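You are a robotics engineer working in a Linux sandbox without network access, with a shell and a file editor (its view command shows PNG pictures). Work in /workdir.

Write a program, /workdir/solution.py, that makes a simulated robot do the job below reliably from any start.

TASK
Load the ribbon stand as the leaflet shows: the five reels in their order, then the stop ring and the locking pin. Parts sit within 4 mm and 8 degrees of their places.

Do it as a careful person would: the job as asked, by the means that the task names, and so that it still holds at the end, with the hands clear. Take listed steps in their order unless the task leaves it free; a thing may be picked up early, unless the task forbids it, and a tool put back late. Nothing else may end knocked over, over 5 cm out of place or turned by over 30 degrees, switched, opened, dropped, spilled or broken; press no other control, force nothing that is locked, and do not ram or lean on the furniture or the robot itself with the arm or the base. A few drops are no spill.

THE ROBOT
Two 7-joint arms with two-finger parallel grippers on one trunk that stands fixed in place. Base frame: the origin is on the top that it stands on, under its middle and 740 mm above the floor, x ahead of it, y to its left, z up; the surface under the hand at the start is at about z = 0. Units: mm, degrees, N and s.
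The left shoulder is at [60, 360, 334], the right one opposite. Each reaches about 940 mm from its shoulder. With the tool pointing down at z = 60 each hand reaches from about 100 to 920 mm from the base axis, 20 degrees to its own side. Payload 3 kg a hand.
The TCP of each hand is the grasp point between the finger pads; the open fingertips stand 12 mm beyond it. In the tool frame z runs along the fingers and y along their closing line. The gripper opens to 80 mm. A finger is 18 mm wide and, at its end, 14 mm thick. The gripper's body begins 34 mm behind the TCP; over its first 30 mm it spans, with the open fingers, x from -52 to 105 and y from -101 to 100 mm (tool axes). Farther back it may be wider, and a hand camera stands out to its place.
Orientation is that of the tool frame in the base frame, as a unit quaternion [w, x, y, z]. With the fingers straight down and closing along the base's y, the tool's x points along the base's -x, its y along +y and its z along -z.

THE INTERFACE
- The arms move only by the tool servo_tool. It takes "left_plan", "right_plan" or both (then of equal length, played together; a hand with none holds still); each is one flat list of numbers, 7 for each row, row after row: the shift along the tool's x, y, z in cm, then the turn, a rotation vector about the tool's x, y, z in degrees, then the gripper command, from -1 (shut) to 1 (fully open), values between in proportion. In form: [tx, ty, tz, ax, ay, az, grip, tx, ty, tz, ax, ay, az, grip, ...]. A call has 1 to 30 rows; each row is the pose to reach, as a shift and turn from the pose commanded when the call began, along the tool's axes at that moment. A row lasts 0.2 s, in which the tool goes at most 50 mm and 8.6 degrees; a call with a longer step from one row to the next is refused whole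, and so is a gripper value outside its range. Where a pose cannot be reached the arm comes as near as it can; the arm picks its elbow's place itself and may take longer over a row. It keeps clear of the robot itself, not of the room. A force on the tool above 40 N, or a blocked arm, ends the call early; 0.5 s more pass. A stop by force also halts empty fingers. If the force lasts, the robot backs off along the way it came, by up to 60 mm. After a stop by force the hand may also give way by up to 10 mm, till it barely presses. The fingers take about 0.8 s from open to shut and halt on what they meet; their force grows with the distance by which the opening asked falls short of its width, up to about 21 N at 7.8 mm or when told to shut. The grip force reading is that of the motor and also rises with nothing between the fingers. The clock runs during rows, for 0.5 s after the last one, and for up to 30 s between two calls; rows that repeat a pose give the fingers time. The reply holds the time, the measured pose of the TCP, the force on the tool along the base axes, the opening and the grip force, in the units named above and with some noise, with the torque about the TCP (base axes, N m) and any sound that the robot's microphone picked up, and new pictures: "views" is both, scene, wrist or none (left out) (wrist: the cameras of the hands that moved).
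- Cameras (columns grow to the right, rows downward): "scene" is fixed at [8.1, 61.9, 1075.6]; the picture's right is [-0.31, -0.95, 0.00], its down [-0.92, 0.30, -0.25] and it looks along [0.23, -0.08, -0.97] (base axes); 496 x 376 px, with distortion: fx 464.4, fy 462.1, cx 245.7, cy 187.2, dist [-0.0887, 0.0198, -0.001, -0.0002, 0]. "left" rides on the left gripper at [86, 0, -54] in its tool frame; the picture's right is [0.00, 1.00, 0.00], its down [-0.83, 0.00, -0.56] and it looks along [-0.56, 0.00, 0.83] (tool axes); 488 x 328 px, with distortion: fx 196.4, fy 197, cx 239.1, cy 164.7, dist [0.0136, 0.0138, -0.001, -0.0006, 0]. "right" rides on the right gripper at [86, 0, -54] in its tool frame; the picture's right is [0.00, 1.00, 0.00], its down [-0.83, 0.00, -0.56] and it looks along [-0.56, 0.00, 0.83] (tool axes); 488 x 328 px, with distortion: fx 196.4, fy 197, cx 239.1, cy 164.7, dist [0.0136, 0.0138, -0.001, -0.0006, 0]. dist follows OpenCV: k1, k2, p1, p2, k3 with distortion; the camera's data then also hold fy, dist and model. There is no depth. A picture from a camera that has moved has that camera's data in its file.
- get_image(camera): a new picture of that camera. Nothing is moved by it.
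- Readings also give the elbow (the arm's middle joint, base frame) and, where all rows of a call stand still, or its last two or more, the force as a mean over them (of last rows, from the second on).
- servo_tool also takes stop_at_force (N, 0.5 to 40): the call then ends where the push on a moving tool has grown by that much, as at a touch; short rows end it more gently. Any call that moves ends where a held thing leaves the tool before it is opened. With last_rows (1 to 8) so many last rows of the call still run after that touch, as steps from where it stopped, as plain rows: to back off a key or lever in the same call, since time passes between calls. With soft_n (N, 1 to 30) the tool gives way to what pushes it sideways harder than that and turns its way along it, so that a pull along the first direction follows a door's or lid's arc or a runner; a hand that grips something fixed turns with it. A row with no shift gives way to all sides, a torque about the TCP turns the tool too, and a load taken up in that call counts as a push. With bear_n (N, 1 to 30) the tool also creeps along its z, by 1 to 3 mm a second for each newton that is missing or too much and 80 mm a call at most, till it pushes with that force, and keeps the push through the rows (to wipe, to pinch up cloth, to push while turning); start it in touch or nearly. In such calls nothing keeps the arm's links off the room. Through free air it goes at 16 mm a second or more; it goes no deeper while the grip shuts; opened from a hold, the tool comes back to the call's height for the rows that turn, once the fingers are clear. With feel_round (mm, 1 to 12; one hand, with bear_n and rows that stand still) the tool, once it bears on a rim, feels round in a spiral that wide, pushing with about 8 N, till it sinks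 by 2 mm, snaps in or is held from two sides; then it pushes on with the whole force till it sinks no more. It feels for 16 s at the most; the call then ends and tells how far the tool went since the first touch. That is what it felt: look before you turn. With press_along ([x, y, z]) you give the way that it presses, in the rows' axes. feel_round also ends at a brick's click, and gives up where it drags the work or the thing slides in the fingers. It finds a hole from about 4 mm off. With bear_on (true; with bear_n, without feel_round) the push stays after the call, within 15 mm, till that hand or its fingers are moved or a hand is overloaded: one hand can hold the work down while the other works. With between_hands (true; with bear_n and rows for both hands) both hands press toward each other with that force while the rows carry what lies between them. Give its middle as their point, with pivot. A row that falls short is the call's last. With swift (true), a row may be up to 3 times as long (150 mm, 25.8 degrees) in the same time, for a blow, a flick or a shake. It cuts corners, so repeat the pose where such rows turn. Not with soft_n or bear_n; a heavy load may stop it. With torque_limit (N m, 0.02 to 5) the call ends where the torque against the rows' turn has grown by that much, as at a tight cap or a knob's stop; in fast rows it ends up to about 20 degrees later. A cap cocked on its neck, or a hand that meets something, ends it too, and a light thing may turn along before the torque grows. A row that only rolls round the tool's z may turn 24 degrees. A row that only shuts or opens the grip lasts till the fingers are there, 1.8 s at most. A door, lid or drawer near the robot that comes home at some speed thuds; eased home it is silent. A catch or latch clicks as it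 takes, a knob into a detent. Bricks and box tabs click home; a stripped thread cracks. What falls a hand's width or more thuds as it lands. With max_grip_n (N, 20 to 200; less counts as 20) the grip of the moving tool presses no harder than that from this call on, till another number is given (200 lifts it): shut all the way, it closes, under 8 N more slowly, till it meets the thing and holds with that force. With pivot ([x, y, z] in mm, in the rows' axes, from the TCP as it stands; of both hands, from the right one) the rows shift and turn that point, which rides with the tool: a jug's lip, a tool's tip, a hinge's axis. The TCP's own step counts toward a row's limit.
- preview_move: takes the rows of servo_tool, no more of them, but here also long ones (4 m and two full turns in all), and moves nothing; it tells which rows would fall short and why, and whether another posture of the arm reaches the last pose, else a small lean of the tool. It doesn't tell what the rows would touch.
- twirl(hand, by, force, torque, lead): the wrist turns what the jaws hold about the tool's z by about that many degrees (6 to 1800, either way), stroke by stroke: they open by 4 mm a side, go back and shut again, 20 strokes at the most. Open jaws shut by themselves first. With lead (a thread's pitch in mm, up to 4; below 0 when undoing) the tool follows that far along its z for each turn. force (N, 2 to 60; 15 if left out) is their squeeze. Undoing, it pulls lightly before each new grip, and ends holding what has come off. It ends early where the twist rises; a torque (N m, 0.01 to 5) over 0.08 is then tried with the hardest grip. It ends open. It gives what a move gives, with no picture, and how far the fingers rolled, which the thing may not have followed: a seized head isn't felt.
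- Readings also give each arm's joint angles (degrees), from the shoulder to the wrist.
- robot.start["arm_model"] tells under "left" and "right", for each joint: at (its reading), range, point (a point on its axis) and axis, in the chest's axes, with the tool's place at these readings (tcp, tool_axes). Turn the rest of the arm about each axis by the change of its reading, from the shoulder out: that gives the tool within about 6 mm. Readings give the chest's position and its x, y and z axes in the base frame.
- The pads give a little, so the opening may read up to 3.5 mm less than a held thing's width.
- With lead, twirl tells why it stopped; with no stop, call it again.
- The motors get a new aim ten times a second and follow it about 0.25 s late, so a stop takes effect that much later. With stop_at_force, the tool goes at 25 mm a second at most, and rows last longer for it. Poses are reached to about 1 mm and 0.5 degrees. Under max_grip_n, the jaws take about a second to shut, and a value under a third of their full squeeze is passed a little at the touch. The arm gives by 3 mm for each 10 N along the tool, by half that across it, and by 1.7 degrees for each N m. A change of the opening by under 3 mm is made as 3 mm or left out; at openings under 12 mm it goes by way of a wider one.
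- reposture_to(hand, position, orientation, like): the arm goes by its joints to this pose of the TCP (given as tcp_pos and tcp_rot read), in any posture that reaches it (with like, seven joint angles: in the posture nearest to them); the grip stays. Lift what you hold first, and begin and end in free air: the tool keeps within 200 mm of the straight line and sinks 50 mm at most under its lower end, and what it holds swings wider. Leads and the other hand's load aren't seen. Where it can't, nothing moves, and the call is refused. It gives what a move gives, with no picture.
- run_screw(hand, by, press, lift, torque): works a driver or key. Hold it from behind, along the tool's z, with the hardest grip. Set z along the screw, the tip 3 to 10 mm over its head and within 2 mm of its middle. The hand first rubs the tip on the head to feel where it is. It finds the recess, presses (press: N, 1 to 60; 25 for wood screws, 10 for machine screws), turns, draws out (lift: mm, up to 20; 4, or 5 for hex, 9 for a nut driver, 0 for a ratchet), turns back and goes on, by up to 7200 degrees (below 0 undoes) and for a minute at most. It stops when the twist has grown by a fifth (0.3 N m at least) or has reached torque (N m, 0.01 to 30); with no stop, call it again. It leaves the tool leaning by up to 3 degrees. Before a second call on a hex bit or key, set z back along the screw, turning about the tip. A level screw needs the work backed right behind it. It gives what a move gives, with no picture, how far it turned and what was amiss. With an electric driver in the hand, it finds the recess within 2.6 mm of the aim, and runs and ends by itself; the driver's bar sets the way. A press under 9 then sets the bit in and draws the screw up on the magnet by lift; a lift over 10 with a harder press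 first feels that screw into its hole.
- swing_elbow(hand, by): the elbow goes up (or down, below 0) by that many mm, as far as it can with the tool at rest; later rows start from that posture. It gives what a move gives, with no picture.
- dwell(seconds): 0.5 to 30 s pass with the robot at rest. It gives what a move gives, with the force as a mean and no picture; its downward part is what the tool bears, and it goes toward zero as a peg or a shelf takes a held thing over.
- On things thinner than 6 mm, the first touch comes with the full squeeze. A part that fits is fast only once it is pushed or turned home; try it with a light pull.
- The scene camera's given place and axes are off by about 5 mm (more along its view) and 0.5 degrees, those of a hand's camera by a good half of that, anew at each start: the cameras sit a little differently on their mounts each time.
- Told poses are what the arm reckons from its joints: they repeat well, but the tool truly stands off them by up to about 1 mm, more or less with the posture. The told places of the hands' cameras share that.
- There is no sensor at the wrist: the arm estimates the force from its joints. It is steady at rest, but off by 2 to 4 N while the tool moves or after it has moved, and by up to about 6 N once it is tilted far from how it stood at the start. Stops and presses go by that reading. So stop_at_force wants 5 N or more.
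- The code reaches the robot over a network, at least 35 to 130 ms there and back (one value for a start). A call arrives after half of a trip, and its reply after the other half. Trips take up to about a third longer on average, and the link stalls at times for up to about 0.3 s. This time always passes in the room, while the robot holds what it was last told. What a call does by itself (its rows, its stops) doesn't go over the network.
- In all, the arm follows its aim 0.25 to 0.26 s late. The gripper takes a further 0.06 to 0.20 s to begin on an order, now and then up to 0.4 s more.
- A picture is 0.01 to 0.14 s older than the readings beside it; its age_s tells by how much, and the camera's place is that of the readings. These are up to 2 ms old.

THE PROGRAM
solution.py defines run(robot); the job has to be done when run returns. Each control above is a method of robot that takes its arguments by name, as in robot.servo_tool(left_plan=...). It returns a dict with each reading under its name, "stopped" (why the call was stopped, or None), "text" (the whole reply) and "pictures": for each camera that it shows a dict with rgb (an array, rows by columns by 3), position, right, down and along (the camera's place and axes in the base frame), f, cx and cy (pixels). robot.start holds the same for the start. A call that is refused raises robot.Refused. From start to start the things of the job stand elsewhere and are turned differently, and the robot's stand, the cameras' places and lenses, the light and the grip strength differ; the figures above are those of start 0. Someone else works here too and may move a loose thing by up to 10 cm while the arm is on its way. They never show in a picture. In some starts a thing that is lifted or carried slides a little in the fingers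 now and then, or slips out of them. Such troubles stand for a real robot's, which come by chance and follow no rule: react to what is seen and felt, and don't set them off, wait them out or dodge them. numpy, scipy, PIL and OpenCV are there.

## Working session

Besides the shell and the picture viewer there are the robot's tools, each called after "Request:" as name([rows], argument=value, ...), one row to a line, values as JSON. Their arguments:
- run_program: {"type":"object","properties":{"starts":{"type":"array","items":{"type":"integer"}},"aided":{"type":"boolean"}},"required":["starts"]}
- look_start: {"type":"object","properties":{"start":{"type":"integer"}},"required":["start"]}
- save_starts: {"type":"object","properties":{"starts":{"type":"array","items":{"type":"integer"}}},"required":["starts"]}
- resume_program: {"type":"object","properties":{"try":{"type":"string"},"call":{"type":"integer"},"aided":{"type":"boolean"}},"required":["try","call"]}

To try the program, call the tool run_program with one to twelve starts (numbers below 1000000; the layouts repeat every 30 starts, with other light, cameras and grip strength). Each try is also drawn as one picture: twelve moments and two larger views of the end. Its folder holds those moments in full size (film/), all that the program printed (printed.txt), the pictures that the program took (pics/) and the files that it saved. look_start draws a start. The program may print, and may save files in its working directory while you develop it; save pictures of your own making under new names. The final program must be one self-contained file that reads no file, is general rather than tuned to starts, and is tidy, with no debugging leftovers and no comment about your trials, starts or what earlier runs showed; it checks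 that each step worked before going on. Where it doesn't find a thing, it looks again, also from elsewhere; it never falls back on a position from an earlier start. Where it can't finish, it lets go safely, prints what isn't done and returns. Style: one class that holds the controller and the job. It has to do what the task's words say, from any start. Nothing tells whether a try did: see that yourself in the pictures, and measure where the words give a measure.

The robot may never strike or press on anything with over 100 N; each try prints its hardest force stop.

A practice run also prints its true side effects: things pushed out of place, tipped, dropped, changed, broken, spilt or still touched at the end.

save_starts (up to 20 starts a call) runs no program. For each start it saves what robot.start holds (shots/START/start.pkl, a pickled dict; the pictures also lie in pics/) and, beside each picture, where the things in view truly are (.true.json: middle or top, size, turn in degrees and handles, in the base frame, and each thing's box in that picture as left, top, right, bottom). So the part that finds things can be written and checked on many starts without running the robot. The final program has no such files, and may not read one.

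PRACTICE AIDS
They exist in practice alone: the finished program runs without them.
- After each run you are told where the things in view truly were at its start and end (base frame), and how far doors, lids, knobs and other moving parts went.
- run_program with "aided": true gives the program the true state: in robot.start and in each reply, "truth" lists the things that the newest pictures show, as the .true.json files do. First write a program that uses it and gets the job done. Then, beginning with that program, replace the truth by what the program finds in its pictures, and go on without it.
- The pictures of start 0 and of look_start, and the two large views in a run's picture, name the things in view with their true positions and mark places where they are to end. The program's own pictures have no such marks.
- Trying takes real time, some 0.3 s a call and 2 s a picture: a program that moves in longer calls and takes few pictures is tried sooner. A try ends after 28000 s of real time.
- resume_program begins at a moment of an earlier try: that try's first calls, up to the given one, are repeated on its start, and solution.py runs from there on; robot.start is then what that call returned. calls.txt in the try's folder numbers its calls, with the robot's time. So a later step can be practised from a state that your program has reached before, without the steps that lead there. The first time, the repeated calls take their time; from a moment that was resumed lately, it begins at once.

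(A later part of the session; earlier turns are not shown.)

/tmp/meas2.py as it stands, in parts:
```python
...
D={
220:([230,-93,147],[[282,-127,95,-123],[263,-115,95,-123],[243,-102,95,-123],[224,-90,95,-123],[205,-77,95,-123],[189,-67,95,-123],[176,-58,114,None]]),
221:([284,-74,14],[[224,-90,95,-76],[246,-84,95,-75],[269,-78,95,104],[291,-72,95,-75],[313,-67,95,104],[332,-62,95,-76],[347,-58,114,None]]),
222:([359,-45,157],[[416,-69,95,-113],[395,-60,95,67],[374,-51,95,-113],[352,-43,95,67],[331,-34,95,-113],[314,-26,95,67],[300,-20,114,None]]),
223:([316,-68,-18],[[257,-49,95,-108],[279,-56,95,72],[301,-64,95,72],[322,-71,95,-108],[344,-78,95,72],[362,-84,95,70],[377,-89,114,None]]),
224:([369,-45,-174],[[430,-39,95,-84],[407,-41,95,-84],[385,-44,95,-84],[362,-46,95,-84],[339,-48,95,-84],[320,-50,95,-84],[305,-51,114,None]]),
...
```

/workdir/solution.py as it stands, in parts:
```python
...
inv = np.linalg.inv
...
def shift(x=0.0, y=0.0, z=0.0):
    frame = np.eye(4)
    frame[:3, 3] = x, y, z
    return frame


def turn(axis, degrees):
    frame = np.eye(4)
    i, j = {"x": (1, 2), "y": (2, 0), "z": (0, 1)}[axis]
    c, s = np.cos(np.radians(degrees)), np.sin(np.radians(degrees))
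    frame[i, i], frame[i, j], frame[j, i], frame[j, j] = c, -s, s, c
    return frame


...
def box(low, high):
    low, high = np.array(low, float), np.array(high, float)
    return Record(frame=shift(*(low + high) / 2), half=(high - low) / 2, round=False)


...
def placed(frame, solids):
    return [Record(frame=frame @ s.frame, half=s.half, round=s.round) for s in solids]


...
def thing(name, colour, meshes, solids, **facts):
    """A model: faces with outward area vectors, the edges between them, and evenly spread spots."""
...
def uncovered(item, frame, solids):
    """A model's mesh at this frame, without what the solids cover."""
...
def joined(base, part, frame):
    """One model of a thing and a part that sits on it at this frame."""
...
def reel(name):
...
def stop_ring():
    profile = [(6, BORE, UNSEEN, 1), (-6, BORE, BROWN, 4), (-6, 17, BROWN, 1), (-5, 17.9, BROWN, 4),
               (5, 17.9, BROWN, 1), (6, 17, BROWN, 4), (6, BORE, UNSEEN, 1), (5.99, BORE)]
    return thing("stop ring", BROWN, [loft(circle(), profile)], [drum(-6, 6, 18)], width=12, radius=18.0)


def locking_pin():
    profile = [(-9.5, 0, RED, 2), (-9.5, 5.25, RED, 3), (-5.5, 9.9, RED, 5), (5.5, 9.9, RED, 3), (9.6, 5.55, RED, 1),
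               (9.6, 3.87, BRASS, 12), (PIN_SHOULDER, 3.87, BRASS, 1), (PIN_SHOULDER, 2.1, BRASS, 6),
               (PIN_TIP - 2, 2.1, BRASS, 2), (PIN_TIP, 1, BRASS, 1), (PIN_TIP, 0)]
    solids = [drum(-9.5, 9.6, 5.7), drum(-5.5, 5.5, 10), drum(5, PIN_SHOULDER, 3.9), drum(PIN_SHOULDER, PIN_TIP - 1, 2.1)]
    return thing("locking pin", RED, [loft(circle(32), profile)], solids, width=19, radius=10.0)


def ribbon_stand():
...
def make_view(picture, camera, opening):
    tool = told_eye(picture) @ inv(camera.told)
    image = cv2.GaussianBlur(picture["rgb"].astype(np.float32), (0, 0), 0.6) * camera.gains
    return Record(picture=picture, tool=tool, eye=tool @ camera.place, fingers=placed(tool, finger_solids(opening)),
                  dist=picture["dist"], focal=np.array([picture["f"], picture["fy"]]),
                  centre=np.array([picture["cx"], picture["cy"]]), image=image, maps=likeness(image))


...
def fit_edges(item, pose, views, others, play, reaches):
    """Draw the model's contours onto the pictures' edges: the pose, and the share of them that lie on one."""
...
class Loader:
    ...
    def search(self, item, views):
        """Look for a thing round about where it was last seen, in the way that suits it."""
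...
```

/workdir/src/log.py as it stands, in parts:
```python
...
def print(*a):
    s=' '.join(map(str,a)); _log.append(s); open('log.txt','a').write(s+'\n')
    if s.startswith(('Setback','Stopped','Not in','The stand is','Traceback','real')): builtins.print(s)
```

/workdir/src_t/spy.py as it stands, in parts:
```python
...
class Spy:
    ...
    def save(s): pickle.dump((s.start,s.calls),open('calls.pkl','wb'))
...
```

View /workdir/runs/045_start225/film.png

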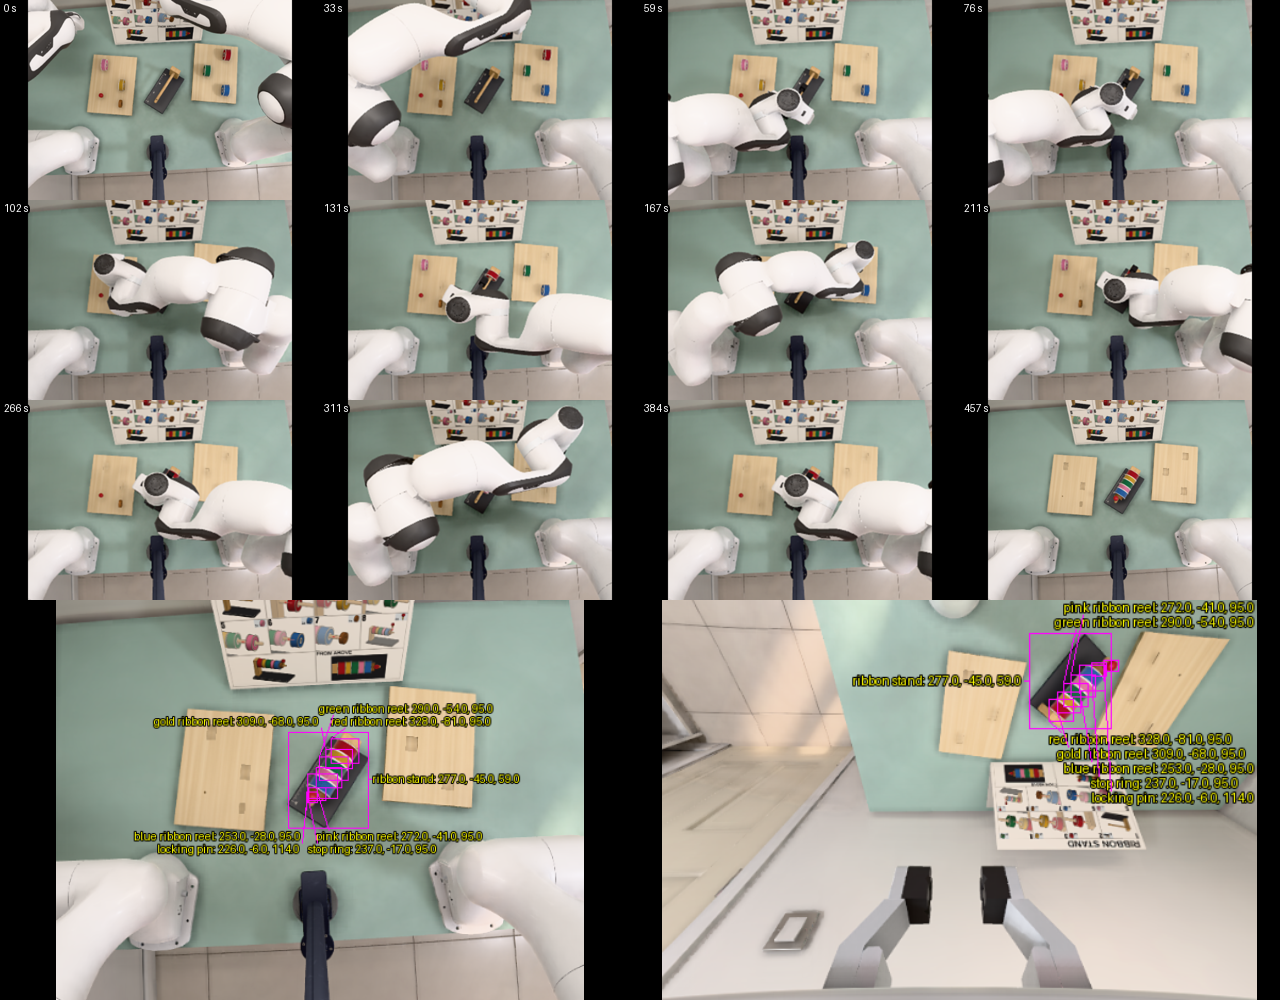

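```bash
cd /workdir; sed -n 100,232p src/g_job.py; sed -n 196,216p src/e_job.py; sed -n 149,200p src/f_job.py; sed -n 176,213p src/c_vision.py; ls runs/045_start225/pics | tail -8; cat $(ls runs/045_start225/pics/*.json | tail -1)
```

```text
        if not self.glide(shift(z=-9) @ self.tool(), TOUCH, stride=1):
            raise RuntimeError(f"the rod does not bear the {part.name}")
        part.on_rod = True
        self.release()

    def insert_pin(self, plan):
        """Set the pin into its hole; a miss is made up mostly along the line of sight, where the camera sees worst."""
        pin, depth = self.pin, self.depth(self.pin)
        grip = self.line_up(pin, plan, (15, 7, 3))
        sightline = (self.tool() @ self.cameras[self.hand].place - self.seat(pin))[:2, 3]
        x, y = sightline / norm(sightline)
        for along, across in POKES:
            aside = shift(along * x - across * y, along * y + across * x)
            if along or across:
                self.move(aside @ self.tool_for(pin, grip, depth + 4))
            met = self.glide(aside @ self.tool_for(pin, grip, -4), TOUCH, stride=1)
            if met and self.shortfall(pin, self.tool() @ self.load.frame) < depth / 2:
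                pin.on_rod = True
                return self.release()
            self.move(shift(z=self.tool_for(pin, grip, depth + 4)[2, 3] - self.tool()[2, 3]) @ self.tool())
        raise RuntimeError("the pin did not go into its hole")

    def push_home(self, part):
        """See whether a part on the rod is in its place; if it is not, push it there with the fingertips."""
        plan = self.plan_push(part)
        if plan.cost == np.inf:
            raise RuntimeError(f"the {part.name} cannot be reached on the rod")
        self.travel(plan.hand, plan.joints)
        self.set_fingers(FORK)
        views = [self.look()]
        self.track(self.stand, views)
        self.track(part, views)
        short = self.shortfall(part, part.pose)
        if short < 2.5:
            self.stand = joined(self.stand, part, inv(self.stand.pose) @ self.seat(part))
            part.home, part.on_rod, part.pose = True, False, None
            return
        if part is self.pin:
            self.set_fingers(0.0)
        self.move(self.tool_for(part, plan.grip, short + 8), TOUCH + 2)
        if not self.glide(self.tool_for(part, plan.grip, 4), TOUCH + 2):
            self.glide(self.tool_for(part, plan.grip, -3), TOUCH, stride=1)
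        part.pose = self.tool() @ inv(plan.grip)
        self.way_out = self.tool_for(part, plan.grip, self.shortfall(part, part.pose) + 8)
        self.withdraw()

    def fetch(self, part):
        """Take a part so that it can go onto the stand; one that lies awkwardly is first moved to a better spot."""
        plan = self.plan_fetch(part, {})
        spots = [spot for spot in self.good_spots(part) if spot[0] < plan.cost - 3] if plan.cost > 10 else []
        detour = self.plan_shift(part, spots) if spots else Record(cost=np.inf)
        hemmed_in = min(plan.cost, detour.cost) > 12 + 2 * self.setbacks
        drag = self.plan_drag(part) if hemmed_in else Record(cost=np.inf)
        if drag.cost < detour.cost:
            self.drag(part, drag)
        elif detour.cost < np.inf:
            self.pick(part, detour)
            self.set_down(spots)
        elif plan.cost < np.inf:
            self.pick(part, plan)
        else:
            self.stale = True
            raise RuntimeError(f"no grip can bring the {part.name} to the stand")

    def mount(self, part):
        """Put the load on the stand; if that can't be done as it is held, put it down to be taken anew."""
        plan = self.plan_mount(self.hand, part, self.load.frame)
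        by_the_tips = norm(self.load.frame[:3, 3]) > 14
        if plan.cost == np.inf or by_the_tips or self.setbacks > self.load.setbacks + 3:
            self.set_down(self.good_spots(part))
        elif part is self.pin:
            self.insert_pin(plan)
        else:
            self.hang(part, plan)

    # ------------------------------------------------------------ the job

    def advance(self):
        """Take the next step with the first part that is not in its place."""
        part = next(part for part in self.parts if not part.home)
        self.withdraw()
        if self.stale:
            self.survey()
        elif self.load:
            self.mount(part)
        elif part.pose is None:
            self.stale = True
            raise RuntimeError(f"the {part.name} was not found")
        elif part.on_rod:
            self.push_home(part)
        else:
            self.fetch(part)
        if part.home:
            self.setbacks = 0

    def park_both(self):
        for self.hand in HANDS:
            self.move(raised(self.tool(), 400))
        for self.hand in HANDS:
            self.travel(self.hand, PARKED)

    def work(self):
        self.park_both()
        for _ in range(120):
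            if all(part.home for part in self.parts):
                return
            try:
                self.advance()
            except self.troubles as trouble:
                self.setbacks += 1
                print(f"Setback: {trouble}.")
                if self.setbacks > 12:
                    return

    def clear_away(self):
        """Put down whatever is still held, and take the hand away."""
        self.withdraw()
        if self.load:
            self.set_down([])
        self.travel(self.hand, PARKED)

    def run(self):
        for stage in (self.work, self.clear_away):
            try:
                stage()
            except self.troubles as trouble:
                print(f"Stopped: {trouble}.")
        missing = [part.name for part in self.parts if not part.home]
        print("Not in place: " + ", ".join(missing) + "." if missing else "The stand is loaded.")


def run(robot):
    Loader(robot).run()

    # ------------------------------------------------------------ choosing grips

    def seat(self, part):
        """A part's place on the stand, with x along the way that it goes in."""
        if part is self.pin:
            return self.stand.pose @ shift(CROSS_HOLE, 0, ROD_HEIGHT + ROD_RADIUS + PIN_SHOULDER + 0.5) @ turn("y", 90)
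        before = sum(other.width for other in itertools.takewhile(lambda other: other is not part, self.parts))
        return self.stand.pose @ shift(POST_FACE + before + part.width / 2, 0, ROD_HEIGHT) @ turn("z", 180)

    def depth(self, part):
        """How far a part travels from its first touch of the rod to its place."""
        if part is self.pin:
            return PIN_TIP - PIN_SHOULDER
        return ROD_TIP - (inv(self.stand.pose) @ self.seat(part))[0, 3] + part.width / 2

    def shortfall(self, part, pose):
        """How far a part at this pose still has to go to its place."""
        return -(inv(self.seat(part)) @ pose)[0, 3]

    @staticmethod
    def take_stock(self, views):
        if not self.overview:
            right, left, ahead = table_ends(views)
            self.bounds = [box((ahead, -2000, 0), (2000, 2000, 2000)), box((-2000, left, 0), (2000, 2000, 2000)),
                           box((-2000, -2000, 0), (2000, right, 2000))]
        for item in [self.leaflet] + self.boards + [self.stand]:
            pose = self.search(item, views) if self.overview else None
            if pose is None and (item is self.stand or not self.overview):
                pose = self.locate(item, views, FURNITURE)
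                if pose is None:
                    raise RuntimeError(f"the {item.name} was not found")
            if pose is not None:
                self.put(item, grounded(pose))
        if not self.overview:
            order = reel_order(views, self.leaflet.pose)
            self.parts[:len(order)] = sorted(self.parts[:len(order)], key=lambda part: order.index(part.colour))
        self.overview = views
        waiting = [part for part in self.parts if not part.home]
        for part in waiting[1:] if self.load else waiting:
            for on_rod in (part.on_rod, not part.on_rod) if part is waiting[0] else (False,):
                part.on_rod = on_rod
                part.pose = self.search(part, views) if on_rod else self.locate(part, views, LOOSE)
                if part.pose is not None:
                    break
                part.on_rod = False
        self.stale = False
    between = np.clip((before - after) / np.minimum(before - 2 * at + after, -1e-6), -2, 2)
    return steps[best] + between / 4, peaks[rows, best]


def fit_edges(item, pose, views, others, play, reaches):
    """Draw the model's contours onto the pictures' edges: the pose, and the share of them that lie on one."""
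    state, spread, share = np.zeros(6), np.maximum(play, 0.001), 0.0
    for reach in reaches:
        found = []
        for view in views:
            points, spots, normals, length, colours = outline(item, pose @ nudge(state), view, others)
            if len(points):
                off, sharp = nearest_edges(view, spots, normals, colours, reach)
                weight = np.minimum(sharp / 30, 1) * (sharp > 6) * np.minimum(length / 3, 1)
                scales = normals / np.sum(normals ** 2, 1, keepdims=True)
                found.append((view, points, spots + normals * off[:, None], scales, weight))
        if not found:
            return pose, 0.0
        weights = np.concatenate([f[4] for f in found])
        for _ in range(3):
            poses = pose @ nudge(state + np.vstack([np.zeros(6), 1e-3 * np.eye(6)]))
            misses = np.hstack([np.sum((pixels(view, carry(inv(view.eye) @ poses, points)) - seen) * scales, -1)
                                for view, points, seen, scales, _ in found])
            miss, slopes = misses[0], (misses[1:] - misses[0]) / 1e-3
            trust = slopes * weights / (1 + (miss / (reach / 4)) ** 2) / 0.5 ** 2
            state -= np.linalg.solve(trust @ slopes.T + np.diag(spread ** -2), trust @ miss + state / spread ** 2)
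        share = np.mean((np.abs(miss) < 0.8) & (weights > 0))
    return pose @ nudge(state), share


def settled(part, pose, floor):
    """The nearest pose in which a part lies or stands straight on its floor, and the play that is left to it."""
    standing = abs(pose[2, 0]) > 0.7
    pose = shift(*pose[:3, 3]) @ turn("z", heading(pose)) @ turn("y", -90 * np.sign(pose[2, 0]) * standing)
    lowest = carry(pose, part.centres)[:, 2].min()
    return shift(z=np.clip(lowest, 0, floor) - lowest) @ pose, (2, 2, 2, 0, 0.3, 0.3 if standing else 6)


307_right.json
307_right.png
309_right.json
309_right.png
311_right.json
311_right.png
324_right.json
324_right.png
{"position": [308.0, 8.5, 252.2], "right": [0.1745, -0.9846, 0.0122], "down": [-0.8191, -0.1383, 0.5567], "along": [-0.5464, -0.1072, -0.8306], "f": 196.4, "cx": 239.1, "cy": 164.7, "fy": 197.0, "dist": [0.0136, 0.0138, -0.001, -0.0006, 0], "model": "radial", "age_s": 0.016}
```

```bash
cd /workdir; python3 - <<'E'
from PIL import Image
import glob
fs=sorted(glob.glob('runs/045_start225/pics/*.png'))[-4:]
W=Image.new('RGB',(976*2,656*2))
for i,f in enumerate(fs): W.paste(Image.open(f).convert('RGB').resize((976,656),Image.LANCZOS),((i%2)*976,(i//2)*656))
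W.save('/tmp/p225.png'); print(fs)
E
```

```text
['runs/045_start225/pics/307_right.png', 'runs/045_start225/pics/309_right.png', 'runs/045_start225/pics/311_right.png', 'runs/045_start225/pics/324_right.png']
```

View /tmp/p225.png

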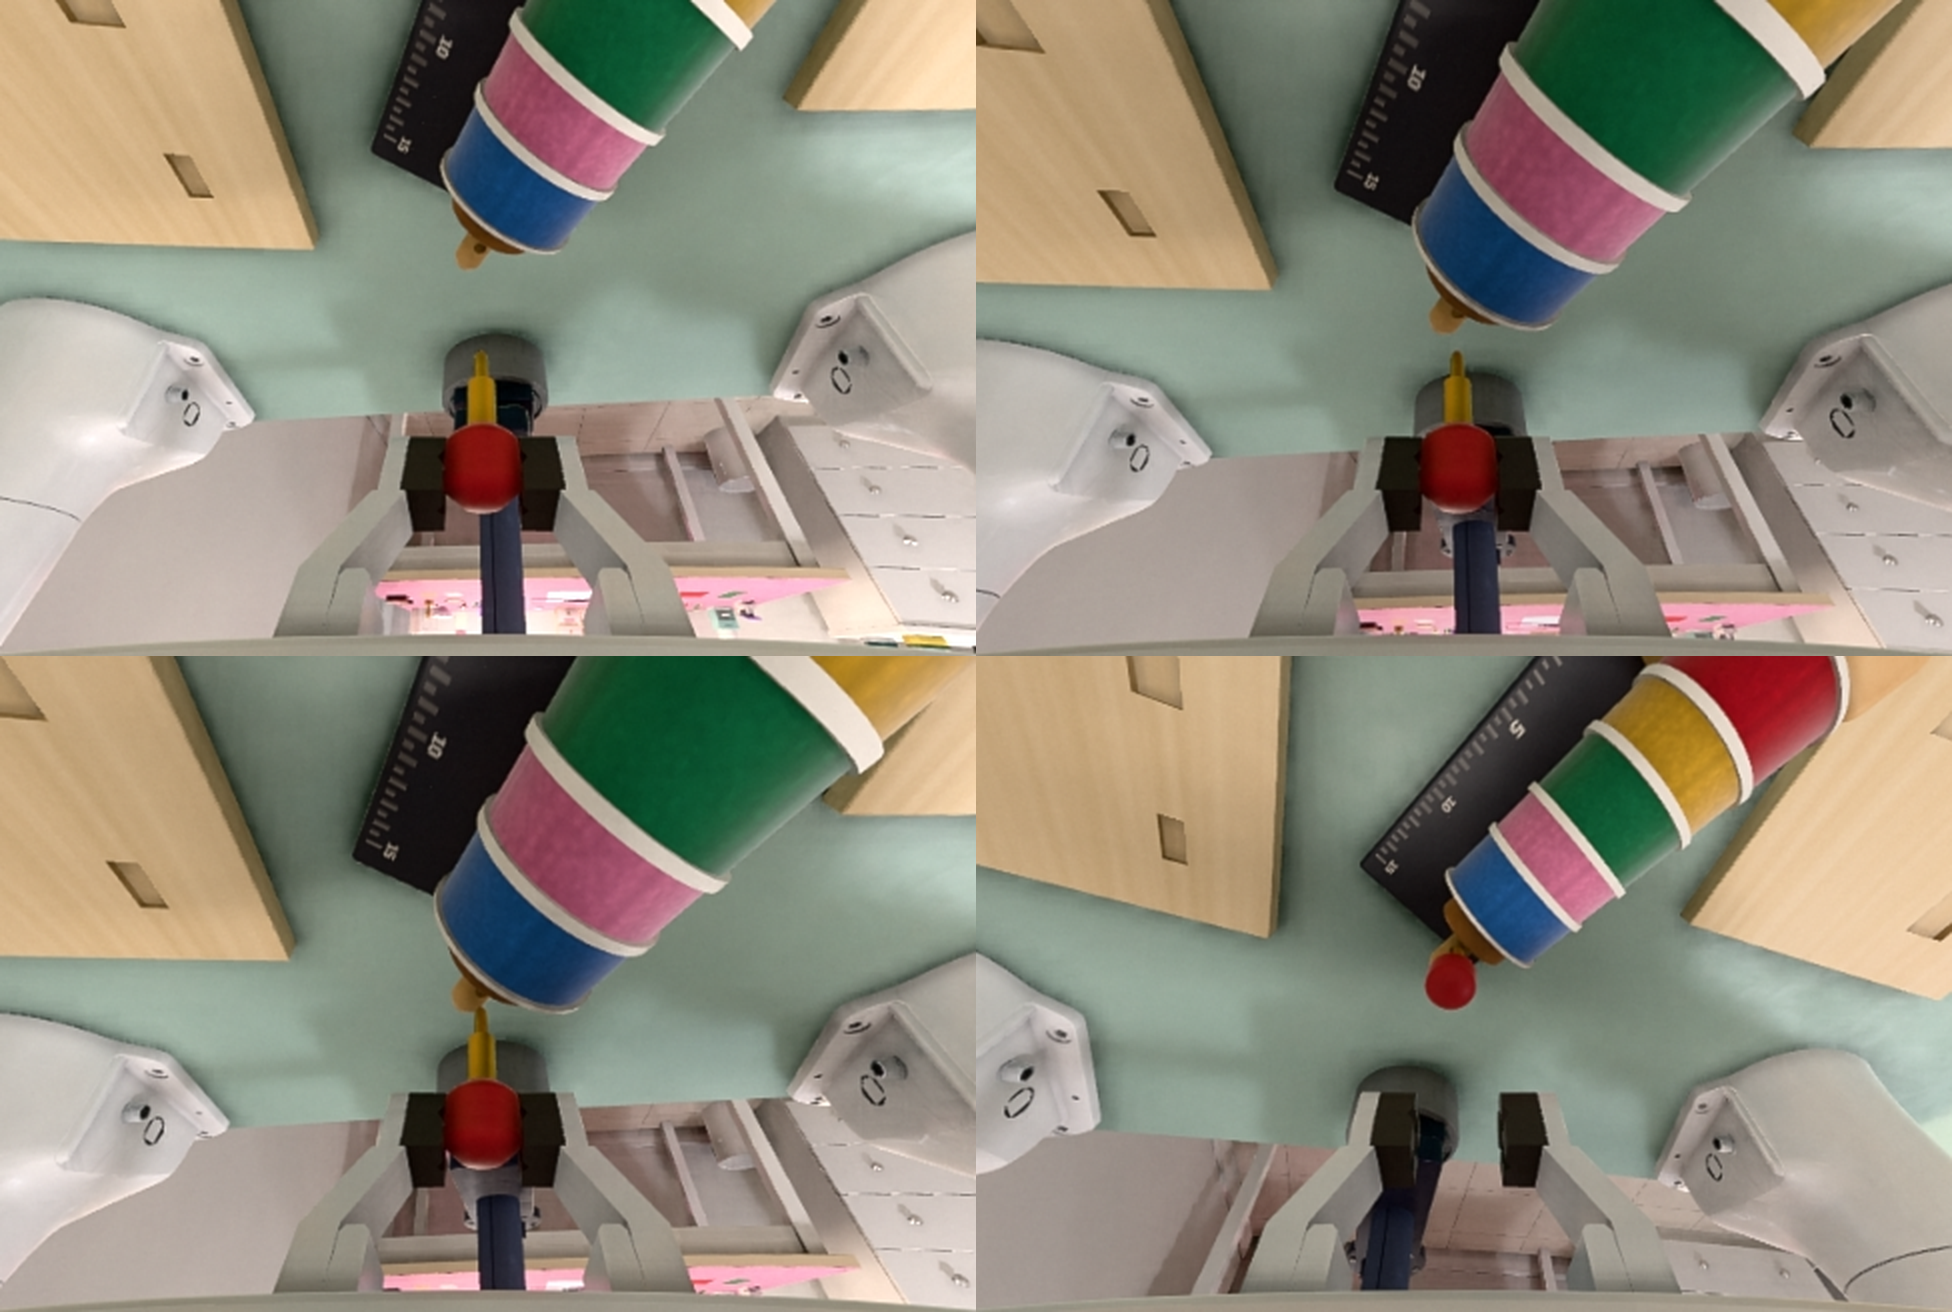

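```bash
cd /workdir; sed -n 1,60p src/c_vision.py; sed -n 130,176p src/c_vision.py; sed -n 214,227p src/c_vision.py; sed -n 1,53p src/e_job.py; sed -n 1,42p src/f_job.py;  sed -n 86,111p src/f_job.py; grep -n "^def \|^class " src/a_space.py; sed -n 76,100p src/g_job.py; sed -n 54,62p src/g_job.py
```

```text
# ---------------------------------------------------------------- pictures

def finger_solids(opening):
    inner = opening / 2
    finger = [box((-10, inner - 0.5, -14), (10, inner + 16, 13)), box((-12, inner, -40), (12, inner + 28, -12)),
              box((-17, inner - 1, -60), (17, inner + 42, -27))]
    return finger + placed(turn("z", 180), finger)


def told_eye(picture):
    eye = shift(*picture["position"])
    eye[:3, :3] = Rotation.from_matrix(np.transpose([picture[k] for k in ("right", "down", "along")])).as_matrix()
    return eye


def ramp(value, low, high, soft):
    return np.clip(np.minimum(value - low, high - value) / soft + 0.5, 0, 1)


def likeness(image):
    """For each colour a map of how well each pixel has it, from 0 to 1."""
    hue, saturation, brightness = np.moveaxis(cv2.cvtColor(image, cv2.COLOR_RGB2HSV), -1, 0)
    saturation = saturation * brightness / (brightness + 10)
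    maps = np.zeros((UNSEEN,) + hue.shape, np.float32)
    for colour, (middle, play, pale, deep, dark, light) in SHADES.items():
        off = (hue - middle + 180) % 360 - 180
        maps[colour] = (ramp(off, -play, play, play / 2) * ramp(brightness, dark, light, 30)
                        * ramp(saturation, pale, deep, 0.03 + 0.25 * saturation))
    return maps


def make_view(picture, camera, opening):
    tool = told_eye(picture) @ inv(camera.told)
    image = cv2.GaussianBlur(picture["rgb"].astype(np.float32), (0, 0), 0.6) * camera.gains
    return Record(picture=picture, tool=tool, eye=tool @ camera.place, fingers=placed(tool, finger_solids(opening)),
                  dist=picture["dist"], focal=np.array([picture["f"], picture["fy"]]),
                  centre=np.array([picture["cx"], picture["cy"]]), image=image, maps=likeness(image))


def pixels(view, points):
    """Where points, given in the camera's frame, show in the picture."""
    x, y = np.moveaxis(points[..., :2] / np.maximum(points[..., 2:], 1), -1, 0)
    k1, k2, p1, p2 = view.dist[:4]
    square = np.minimum(x * x + y * y, 4)
    swell = 1 + square * (k1 + k2 * square)
    return view.centre + view.focal * np.stack([x * swell + 2 * p1 * x * y + p2 * (square + 2 * x * x),
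                                                y * swell + 2 * p2 * x * y + p1 * (square + 2 * y * y)], -1)


def inside(view, spots, border=0):
    return np.all((spots >= border) & (spots <= np.array(view.image.shape[1::-1]) - 1 - border), -1)


def rays_through(view, spots):
    """The rays through pixels, in the base frame, each one unit deep along the camera's axis."""
    lens = np.array([[view.focal[0], 0, view.centre[0]], [0, view.focal[1], view.centre[1]], [0, 0, 1]])
    flat = cv2.undistortPoints(spots.reshape(-1, 1, 2).astype(float), lens, np.array(view.dist)).reshape(spots.shape)
    return np.concatenate([flat, np.ones_like(flat[..., :1])], -1) @ view.eye[:3, :3].T


    points = np.concatenate(points or [np.zeros((0, 3))])
    points[:, :2] += chance.normal(0, 0.25 * item.radius if item.is_part else 0, (len(points), 2))
    return nudge(np.c_[points, np.zeros((len(points), 2)), chance.uniform(-180, 180, len(points))])


def outline(item, pose, view, others):
    """The model's visible contours: points, pixels, normals, lengths, and the colour that lies behind each normal.

    A normal is one pixel or half a millimetre long, whichever is more.
    """
    eye = view.eye[:3, 3]
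    to_camera = inv(view.eye) @ pose
    front = np.sum(item.areas * (inv(to_camera)[:3, 3] - item.centres), 1)[item.sides] > 0
    colours = item.colours[item.sides]
    chosen = np.flatnonzero((front[:, 0] != front[:, 1]) | (front.all(1) & (colours[:, 0] != colours[:, 1])))
    faces = item.sides[chosen, np.where(front, colours, 99)[chosen].argmin(1)]
    points = item.edges[chosen].mean(1)
    ends = pixels(view, carry(to_camera, item.edges[chosen]))
    spots, normals = ends.mean(1), (ends[:, 1] - ends[:, 0])[:, ::-1] * [-1, 1]
    normals[np.sum(normals * (pixels(view, carry(to_camera, item.centres[faces])) - spots), 1) > 0] *= -1
    length = norm(normals, axis=1)
    rays = carry(pose, points) - eye
    depth = carry(to_camera, points)[:, 2]
    shown = inside(view, spots, 5) & (depth > 15) & (length > 0.2)
    shown &= first_hit(placed(pose, item.solids), eye, rays, 0.4) > 1
    shown &= first_hit(view.fingers + others, eye, rays) > 1 - 1 / norm(rays, axis=1)
    length = length[shown] / np.maximum(1, 0.5 * view.focal[0] / depth[shown])
    return points[shown], spots[shown], normals[shown] / length[:, None], length, item.colours[faces[shown]]


def nearest_edges(view, spots, normals, colours, reach):
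    """How far along its normal the likeliest edge lies from each spot, and how sharp that edge is."""
    steps = np.arange(-reach - 1.5, reach + 1.51, 0.25)
    lines = spots[:, None] + normals[:, None] * steps[:, None]
    sideways = normals[:, None, ::-1] * [1, -1]
    profile = np.mean([cv2.remap(view.image, (lines + sideways * k).astype(np.float32), None, cv2.INTER_CUBIC,
                                 borderMode=cv2.BORDER_REPLICATE) for k in (-1, 0, 1)], 0)
    slope = norm(profile[:, 4:] - profile[:, :-4], axis=2)
    middle, steps = slope[:, 2:-2], steps[4:-4]
    peaks = middle * (middle >= slope[:, 1:-3]) * (middle >= slope[:, 3:-1])
    columns, rows = np.moveaxis(np.clip(lines + 0.5, 0, np.array(view.image.shape[1::-1]) - 1).astype(int), -1, 0)
    own = view.maps[np.minimum(colours, BRASS)[:, None], rows, columns] * (colours[:, None] <= BRASS)
    fading = np.maximum(0, own[:, :-8] - own[:, 8:])
    best = (peaks * (0.1 + fading) * np.exp(-0.5 * (steps / reach) ** 2)).argmax(1)
    rows = np.arange(len(best))
    before, at, after = (slope[rows, best + k] for k in (0, 2, 4))
    between = np.clip((before - after) / np.minimum(before - 2 * at + after, -1e-6), -2, 2)
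def calibrate(camera, views, opening):
    """Find how a camera sits on its mount, and its colour cast, from the fingers in its pictures."""
    views = [Record(**{**vars(view), "eye": camera.place, "fingers": []}) for view in views]
    fits = [fit_edges(finger_pads(opening), shift(*start), views, [], (9, 9, 9, 0.3, 0.3, 0.3), (6, 4, 3, 2, 1.5, 1.2))
            for start in itertools.product((0, -4, 4), repeat=3)]
    pose, share = max(fits, key=lambda fit: fit[1])
    camera.place = inv(pose) @ camera.place
    flanks = np.array([(9, side * (opening / 2 + y), z) for side in (1, -1) for y, z in ((12, 4), (12.5, 0), (13, -3), (17, -15))])
    columns, rows = pixels(views[0], carry(inv(camera.place), flanks)).round().astype(int).T
    grey = np.median([view.image[rows, columns] for view in views], (0, 1))
    camera.gains = camera.gains * grey.mean() / grey
    return share


# ---------------------------------------------------------------- the controller and the job

HANDS = ("left", "right")
HOVER = 175.0                           # height of the tool on its way, clear of the loaded stand
RESTS = [np.eye(4), turn("y", 90)]      # a part rests with its axis level or upright
LIFT = shift(z=18)                      # how a part is first raised, before the hand draws back with it
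TOUCH = 6.0                             # force that ends a careful move
FORK, ASTRIDE = 22.0, 13.0              # openings with which the fingers straddle the rod, and the top of a part
ARM_GAP, MAST_GAP = 70, 15              # room that an arm leaves to the other arm and to the camera's mast
SWING_GAPS = (28, 12)                   # room that it leaves to all things while it swings; the first if it can

# How far a fit may shift a thing along its x, y and z, and turn it about them.
LOOSE, FURNITURE = (2, 2, 2, 0, 6, 6), (6, 6, 1, 0.2, 0.2, 3)
HELD, SLIDING, LEANING = (2, 0.3, 2, 0, 3, 1), (4, 0.7, 0.7, 0, 1.4, 1.4), (2, 3, 3, 0, 6, 6)

# Where the pin's tip feels for its hole: along and across the camera's line of sight.
POKES = [(0, 0), (1.4, 0), (-1.4, 0), (2.8, 0), (-2.8, 0), (0.7, 1.1), (0.7, -1.1), (-0.7, 1.1), (-0.7, -1.1)]

# Places (x, y, heading) from which the hands look over the table; each survey takes the next set.
VIEWPOINTS = [{"right": ((345, -400, 0), (345, -130, 0)), "left": ((345, 380, 0), (345, 130, 0))},
              {"right": ((430, -500, 40), (400, -60, -25)), "left": ((400, 400, -40), (400, 40, 25))},
              {"right": ((260, -560, -60), (300, -220, 60)), "left": ((330, 330, 50), (300, 200, -60))}]


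class Loader:
    def __init__(self, robot):
        self.robot = robot
        self.reading = robot.start
        self.troubles = (RuntimeError, ValueError, robot.Refused)
        chest = shift(*robot.start["chest position"])
        chest[:3, :3] = np.transpose(robot.start["chest axes"])
        self.arms = {hand: make_arm(robot.start["arm_model"][hand], chest) for hand in HANDS}
        self.cameras = {}
        for self.hand in HANDS:
            told = inv(self.tool()) @ told_eye(robot.start["pictures"][self.hand])
            self.cameras[self.hand] = Record(told=told, place=told, gains=np.ones(3, np.float32))
        self.chance = np.random.default_rng(0)
        self.openings = {hand: 80.0 for hand in HANDS}
        self.hand = None            # the hand that is away from its parking place
        self.load = None            # the part that it holds, with its frame in the tool
        self.way_out = None         # a pose that it has to go back through before it may rise
        self.overview = []          # the views of the last survey of the table
        self.viewpoints = itertools.cycle(VIEWPOINTS)
        self.stale = True           # whether the table has to be surveyed before anything else
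        self.setbacks = 0           # how often something went wrong with the part at hand
        self.stand, self.leaflet, self.boards = ribbon_stand(), leaflet(), [parts_board(), parts_board()]
        self.pin = locking_pin()
        self.parts = [reel(name) for name in REELS] + [stop_ring(), self.pin]
        self.fixed = [box((-2000, -2000, -200), (2000, 2000, 0))] + MAST + self.arms["left"].base + self.arms["right"].base
        self.bounds = [box((100, -900, 0), (900, 900, 300))]    # unknown ground, until it has been looked at

    # ------------------------------------------------------------ moving


    # ------------------------------------------------------------ looking

    def look(self):
        """A view from the working hand; what it holds is found anew in it."""
        picture = self.robot.get_image(camera=self.hand)["pictures"][self.hand]
        view = make_view(picture, self.cameras[self.hand], self.width())
        if self.load:
            part = self.load.part
            slides = [shift(x, 0, z) for x in (0, 6, -6, 12, -12) for z in (0, 6, 12, 18, 24, -6)]
            pose = self.locate(part, [view], HELD, view.tool @ slides @ self.load.frame)
            if pose is None:
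                self.command(self.robot.dwell, seconds=1.0)     # empty fingers close meanwhile
                raise RuntimeError(f"the {part.name} is not seen well in the fingers")
            self.load.frame = inv(view.tool) @ pose
            view.fingers += placed(pose, part.solids)
        return view

    def riders(self, item):
        return [part for part in self.parts if part.on_rod and item is self.stand]

    def put(self, item, pose):
        """Note where a thing is; the stand takes what hangs on its rod along."""
        for part in self.riders(item):
            part.pose = pose @ inv(item.pose) @ part.pose
        item.pose = pose

    def floor(self, points):
        """The height of the table, a board or the stand's base under each point."""
        slabs = [placed(item.pose, item.solids[:1]) for item in self.boards + [self.stand]]
        return np.max([2 * slab[0].half[2] * (distance(slab, points * [1, 1, 0] + [0, 0, 6]) < 0) for slab in slabs], 0)

    def sight(self, item, view, anywhere=False):
        """A view, its evidence for a thing, and how deep it sees; a wide search blanks out the known things."""
        known = self.fixed + self.bounds + self.solids(item, *self.riders(item))
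        depths = depth_map(view, view.fingers + known)
        if anywhere:
            ground = placed(shift(z=0 if item.colour == PLY else 22), self.fixed[:1])
            depths[depth_map(view, known) < depth_map(view, ground) - 0.1] = 0
        return view, evidence(view, item), depths

    def locate(self, item, views, play, seeds=None):
    def search(self, item, views):
        """Look for a thing round about where it was last seen, in the way that suits it."""
        if not item.is_part:
            steps = self.chance.uniform(-1, 1, (300, 6)) * [110, 110, 0, 0, 0, 25] * np.linspace(0, 1, 300)[:, None] ** 0.5
            return self.locate(item, views, FURNITURE, grounded(item.pose) @ nudge(steps))
        if not item.on_rod:
            return self.locate(item, views, LOOSE, [levelled(item.pose)])
        seeds = [self.seat(item) @ shift(-short) for short in np.arange(0, self.depth(item) - item.width / 2, 2.0)]
        return self.locate(item, views, LEANING if item is self.pin else SLIDING, seeds)

    def track(self, item, views):
        """Fit a thing anew; if it is not about where it was thought to be, the plan for it is void."""
        before, pose = item.pose, self.search(item, views)
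        if pose is None or not borne_out(item, pose, [self.sight(item, views[-1])]):
            pose = self.search(item, views[-1:])
        if pose is None and item.is_part and not item.on_rod:
            pose = self.locate(item, views[-1:], LOOSE)
        if pose is None:
            self.stale = True
            raise RuntimeError(f"the {item.name} is not seen where it was")
        self.put(item, pose)
        change = step_between(before, aimed(shift(*(pose - before)[:3, 3]) @ before, pose[:3, 0]))
        if norm(change[:3]) > 15 or norm(change[3:]) > 12:
            raise RuntimeError(f"the {item.name} has moved")

    def mind_neighbours(self, part, view):
19:def nudge(step):
30:def step_between(start, end):
37:def shift(x=0.0, y=0.0, z=0.0):
43:def turn(axis, degrees):
51:def carry(frame, points):
55:def heading(frame):
59:def levelled(frame):
65:def grounded(frame):
70:def aimed(frame, axis):
78:def raised(frame, height):
82:def box(low, high):
87:def drum(start, end, radius):
92:def placed(frame, solids):
96:def distance(solids, points):
110:def first_hit(solids, eye, rays, shrink=0.0):
        self.glide(shift(z=-12) @ plan.tool, TOUCH, stride=1.5)
        self.release()

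    def line_up(self, part, plan, gaps):
        """Bring the load by sight ever nearer to the start of its way in; returns the grip that it has."""
        self.travel(self.hand, plan.joints)
        planned, views = self.load.frame, []
        for gap in gaps:
            views.append(self.look())
            self.track(self.stand, views)
            slide = step_between(planned, self.load.frame)
            if norm(slide[:3]) > 5 or norm(slide[3:]) > 8:
                raise RuntimeError(f"the {part.name} has slid in the fingers")
            grip = plan.grip @ planned @ inv(self.load.frame)
            self.move(self.tool_for(part, grip, self.depth(part) + gap), TOUCH + 2)
            self.way_out = self.tool_for(part, grip, self.depth(part) + gaps[0])
        return grip

    def hang(self, part, plan):
        """Slip the load onto the rod's end, and let go once the rod is felt to bear it."""
        grip = self.line_up(part, plan, (15, 4))
        self.glide(self.tool_for(part, grip, plan.end), min(12 + 3 * self.setbacks, 18), stride=2.5)
        if self.shortfall(part, self.tool() @ self.load.frame) > self.depth(part) - part.width / 2 - 8:
            raise RuntimeError(f"the {part.name} did not go onto the rod")
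        if not self.glide(shift(z=-9) @ self.tool(), TOUCH, stride=1):
    def release(self):
        """Let go of the load where it is and draw the hand back."""
        part, width = self.load.part, self.load.width
        part.pose, self.load = self.tool() @ self.load.frame, None
        self.way_out = self.tool() @ shift(z=-part.radius - 15)
        for slack in (3, 8):        # barely open, the fingers steady it while it settles
            self.set_fingers(width + slack)
        self.withdraw()
```

```bash
cd /workdir; cat > /tmp/lean.py <<'E'
import sys,glob,json,re
sys.path.insert(0,'/workdir')
import numpy as np
from PIL import Image
import solution as S
from solution import shift,turn,inv,Record
exec(open('/tmp/meas.py').read().split('for s,')[0]); D1=D
exec(open('/tmp/meas2.py').read().split('for s,')[0]); D={**D1,**D}
def load(f):
    p=json.load(open(f[:-3]+'json')); p['rgb']=np.array(Image.open(f).convert('RGB')); return p
stand=S.ribbon_stand(); stand.pose=np.eye(4); x=S.POST_FACE
for part in [S.reel(n) for n in S.REELS]+[S.stop_ring()]:
    stand=S.joined(stand,part,shift(x+part.width/2,0,S.ROD_HEIGHT)@turn('z',180)); x+=part.width
pin=S.locking_pin()
for s,(st,ps) in D.items():
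    f=sorted(glob.glob(f'/workdir/runs/04[45]_start{s}/pics/*.png'))[-1]
    p=load(f); cam=Record(told=np.eye(4),place=np.eye(4),gains=np.ones(3,np.float32))
    v=S.make_view(p,cam,22); v.fingers=[]
    best=max((S.fit_edges(stand,shift(st[0]+dx,st[1]+dy,dz)@turn('z',st[2]),[v],[],(4,4,4,.7,.7,1),(6,4,3,2,1.5,1.2)) for dx,dy,dz in [(0,0,0),(2,0,0),(-2,0,0),(0,2,0),(0,-2,0),(0,0,2),(0,0,-2)]),key=lambda r:r[1])
    sp=best[0]
    hole=sp@shift(S.CROSS_HOLE,0,S.ROD_HEIGHT+3)
    import copy
    piv=copy.copy(pin); L=S.ROD_RADIUS-3+S.PIN_SHOULDER+0.5
    P=S.thing('pin',S.RED,[S.uncovered(pin,shift(-L),[S.box((500,500,500),(501,501,501))])],S.placed(shift(-L),pin.solids))
    fits=[S.fit_edges(P,hole@turn('y',90)@turn('y',a)@turn('z',b),[v],S.placed(sp,stand.solids),(0.7,.3,.3,0,10,10),(5,4,3,2,1.5,1.2)) for a in(-5,0,5) for b in(-5,0,5)]
    pp,sh=max(fits,key=lambda r:r[1])
    ax=-(inv(sp)@pp)[:3,0]
    a=np.radians(st[2]); side=(np.array(ps[-1][:2])-st[:2])@[-np.sin(a),np.cos(a)]
    print(s,'stand share %.2f pin share %.2f  lean along %.1f side %.1f total %.1f | truth side %.1f mm'%(best[1],sh,*np.degrees(np.arcsin(ax[:2])),np.degrees(np.arccos(ax[2])),side),flush=True)
E
python3 /tmp/lean.py
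```

```text
210 stand share 0.72 pin share 0.90  lean along -0.2 side 6.5 total 6.5 | truth side 1.3 mm
211 stand share 0.81 pin share 0.98  lean along -0.3 side 0.1 total 0.3 | truth side -1.0 mm
212 stand share 0.76 pin share 0.98  lean along -0.1 side -1.0 total 1.0 | truth side -1.2 mm
213 stand share 0.83 pin share 0.90  lean along 0.4 side 2.1 total 2.1 | truth side -0.3 mm
214 stand share 0.70 pin share 0.97  lean along -0.7 side 0.3 total 0.8 | truth side 0.0 mm
215 stand share 0.76 pin share 0.73  lean along -0.3 side 1.3 total 1.3 | truth side 0.0 mm
216 stand share 0.75 pin share 0.91  lean along -0.3 side -0.5 total 0.6 | truth side -0.4 mm
217 stand share 0.78 pin share 0.86  lean along 0.4 side -0.3 total 0.5 | truth side -0.3 mm
218 stand share 0.84 pin share 0.94  lean along -0.0 side -0.4 total 0.4 | truth side -1.1 mm
219 stand share 0.72 pin share 0.87  lean along -0.2 side 1.1 total 1.1 | truth side 0.4 mm
220 stand share 0.83 pin share 0.89  lean along 0.3 side 0.3 total 0.4 | truth side 0.1 mm
221 stand share 0.78 pin share 0.95  lean along 0.2 side 0.1 total 0.2 | truth side 0.3 mm
222 stand share 0.77 pin share 0.95  lean along -1.1 side -0.5 total 1.2 | truth side 0.0 mm
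223 stand share 0.79 pin share 0.89  lean along 2.0 side 0.3 total 2.0 | truth side -1.1 mm
224 stand share 0.80 pin share 0.91  lean along -0.4 side 1.0 total 1.0 | truth side -0.7 mm
225 stand share 0.84 pin share 0.90  lean along -0.6 side -6.0 total 6.0 | truth side -2.7 mm
226 stand share 0.81 pin share 0.89  lean along -0.2 side 0.4 total 0.5 | truth side -0.1 mm
227 stand share 0.76 pin share 0.64  lean along -1.2 side -0.7 total 1.4 | truth side -0.9 mm
228 stand share 0.81 pin share 0.98  lean along 0.4 side -1.2 total 1.3 | truth side -0.3 mm
229 stand share 0.74 pin share 0.89  lean along 1.4 side 0.3 total 1.5 | truth side -0.6 mm
```

```bash
cd /workdir; ls shots | tr '\n' ' ' | cut -c1-400; echo; ls shots/0 shots/0/pics; python3 -c "
import json,glob
f=sorted(glob.glob('shots/0/pics/*.true.json'))[-1]; print(f); print(open(f).read()[:900])"; grep -l "stand is loaded" runs/*/printed.txt | wc -l; nproc
```

```text
0 1 10 11 12 13 14 15 16 17 18 19 2 20 21 22 23 24 25 26 27 28 29 3 4 5 6 7 8 9 

shots/0:
pics
start.pkl

shots/0/pics:
000_left.json
000_left.png
000_left.true.json
000_right.json
000_right.png
000_right.true.json
000_scene.json
000_scene.png
000_scene.true.json
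shots/0/pics/000_scene.true.json
{"time_s": 0.0, "things": [{"name": "ribbon stand", "centre": [373.0, -66.0, 59.0], "size": [196.0, 104.0, 118.0], "yaw": 35.0, "tilt": 0, "foot_top_z": [0.0, 118.0], "box": [203, 108, 292, 185]}, {"name": "red ribbon reel", "centre": [445.0, -362.0, 39.0], "size": [56.0, 56.0, 26.0], "yaw": -180.0, "tilt": 90, "foot_top_z": [11.0, 67.0], "box": [342, 67, 361, 92]}, {"name": "gold ribbon reel", "centre": [335.0, 110.0, 39.0], "size": [56.0, 56.0, 20.0], "yaw": 180.0, "tilt": 90, "foot_top_z": [11.0, 67.0], "box": [174, 165, 190, 191]}, {"name": "green ribbon reel", "centre": [359.0, -273.0, 39.0], "size": [56.0, 56.0, 26.0], "yaw": -180.0, "tilt": 90, "foot_top_z": [11.0, 67.0], "box": [321, 108, 341, 133]}, {"name": "pink ribbon reel", "centre": [425.0, 200.0, 39.0], "size": [56.0, 56.0, 20.0], "yaw": 180.0, "tilt": 90, "foot_top_z": [11.0, 67.0], "box": [126, 143, 143, 168]}, {"name": 
123
2
```

```bash
cd /workdir; cat > /tmp/lean2.py <<'E'
import sys,glob,json,re,os
sys.path.insert(0,'/workdir')
import numpy as np
from PIL import Image
import solution as S
from solution import shift,turn,inv,Record
def load(f):
    p=json.load(open(f[:-3]+'json')); p['rgb']=np.array(Image.open(f).convert('RGB')); return p
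def stand_of(l):
    for f in glob.glob(f'/workdir/shots/{l}/pics/*.true.json'):
        for t in json.load(open(f))['things']:
            if t['name']=='ribbon stand': return t['centre'][:2]+[t['yaw']]
stand=S.ribbon_stand(); stand.pose=np.eye(4); x=S.POST_FACE
for part in [S.reel(n) for n in S.REELS]+[S.stop_ring()]:
    stand=S.joined(stand,part,shift(x+part.width/2,0,S.ROD_HEIGHT)@turn('z',180)); x+=part.width
pin=S.locking_pin(); L=S.ROD_RADIUS-3+S.PIN_SHOULDER+0.5
P=S.thing('pin',S.RED,[S.uncovered(pin,shift(-L),[S.box((500,500,500),(501,501,501))])],S.placed(shift(-L),pin.solids))
for d in sorted(glob.glob(sys.argv[1])):
    if 'stand is loaded' not in open(d+'/printed.txt').read(): continue
    s=int(re.search(r'start(\d+)',d).group(1)); st=stand_of(s%30)
    fs=sorted(f for f in glob.glob(d+'/pics/*.png') if os.path.exists(f[:-3]+'json'))
    if st is None or not fs: print(d,'none'); continue
    p=load(fs[-1]); cam=Record(told=np.eye(4),place=np.eye(4),gains=np.ones(3,np.float32))
    v=S.make_view(p,cam,22); v.fingers=[]
    best=max((S.fit_edges(stand,shift(st[0]+dx,st[1]+dy,dz)@turn('z',st[2]),[v],[],(4,4,4,.7,.7,1.5),(6,4,3,2,1.5,1.2)) for dx,dy,dz in [(0,0,0),(3,0,0),(-3,0,0),(0,3,0),(0,-3,0),(0,0,2),(0,0,-2)]),key=lambda r:r[1])
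    sp=best[0]; hole=sp@shift(S.CROSS_HOLE,0,S.ROD_HEIGHT+3)
    fits=[S.fit_edges(P,hole@turn('y',90)@turn('y',a)@turn('z',b),[v],S.placed(sp,stand.solids),(0.7,.3,.3,0,10,10),(5,4,3,2,1.5,1.2)) for a in(-5,0,5) for b in(-5,0,5)]
    pp,sh=max(fits,key=lambda r:r[1]); ax=-(inv(sp)@pp)[:3,0]
    print(os.path.basename(d),'%.2f %.2f along %.1f side %.1f total %.1f'%(best[1],sh,*np.degrees(np.arcsin(ax[:2])),np.degrees(np.arccos(ax[2]))),flush=True)
E
timeout 560 python3 /tmp/lean2.py '/workdir/runs/0*' > /tmp/lean.txt; wc -l /tmp/lean.txt; sort -k9 -n -r /tmp/lean.txt | head -25; awk '{print int($9)}' /tmp/lean.txt | sort -n | uniq -c
```

```text
0 /tmp/lean.txtTraceback (most recent call last):
  File "/tmp/lean2.py", line 19, in <module>
    if 'stand is loaded' not in open(d+'/printed.txt').read(): continue
                                ~~~~^^^^^^^^^^^^^^^^^^
FileNotFoundError: [Errno 2] No such file or directory: '/workdir/runs/003_start1/printed.txt'
```

```bash
cd /workdir; sed -i "s|    if 'stand is loaded' not in|    if not os.path.exists(d+'/printed.txt') or 'stand is loaded' not in|" /tmp/lean2.py; timeout 560 python3 /tmp/lean2.py '/workdir/runs/0*' > /tmp/lean.txt; wc -l /tmp/lean.txt; sort -k9 -n -r /tmp/lean.txt | head -25; awk '{print int($9)}' /tmp/lean.txt | sort -n | uniq -c
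```

```text
123 /tmp/lean.txt
026_start84 0.82 0.78 along 0.7 side 9.5 total 9.5
027_start90 0.79 0.77 along 0.7 side -9.1 total 9.2
025_start67 0.83 0.72 along 0.2 side -8.9 total 8.9
025_start69 0.82 1.00 along 0.3 side -8.3 total 8.3
026_start79 0.87 0.73 along -0.5 side -8.2 total 8.2
033_start128 0.81 1.00 along 0.4 side 8.1 total 8.1
040_start170 0.77 0.89 along -0.7 side -7.9 total 7.9
031_start93 0.84 0.99 along 0.2 side -7.9 total 7.9
031_start120 0.87 0.97 along -0.2 side -7.7 total 7.7
023_start37 0.79 0.95 along -0.7 side -7.6 total 7.6
021_start36 0.76 1.00 along 0.1 side -7.5 total 7.5
025_start66 0.71 1.00 along -0.1 side -7.3 total 7.3
040_start163 0.81 0.82 along -0.2 side 7.1 total 7.1
027_start86 0.77 0.91 along 0.3 side -7.1 total 7.1
021_start34 0.74 0.98 along -0.1 side -7.1 total 7.1
016_start1 0.77 0.93 along -1.6 side 6.7 total 6.9
043_start203 0.73 0.92 along -0.1 side 6.8 total 6.8
031_start109 0.84 0.85 along 0.3 side 6.8 total 6.8
021_start49 0.73 0.93 along -1.4 side 6.6 total 6.8
023_start38 0.71 0.94 along 0.3 side -6.6 total 6.6
023_start47 0.46 0.74 along -0.4 side -6.5 total 6.5
033_start123 0.80 0.94 along -0.3 side -6.4 total 6.4
027_start62 0.81 0.86 along 0.8 side 6.4 total 6.4
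026_start87 0.75 0.89 along 0.4 side -6.4 total 6.4
026_start78 0.83 0.77 along -0.4 side -6.4 total 6.4
     40 0
     33 1
     12 2
      5 5
     18 6
      9 7
      4 8
      2 9
```

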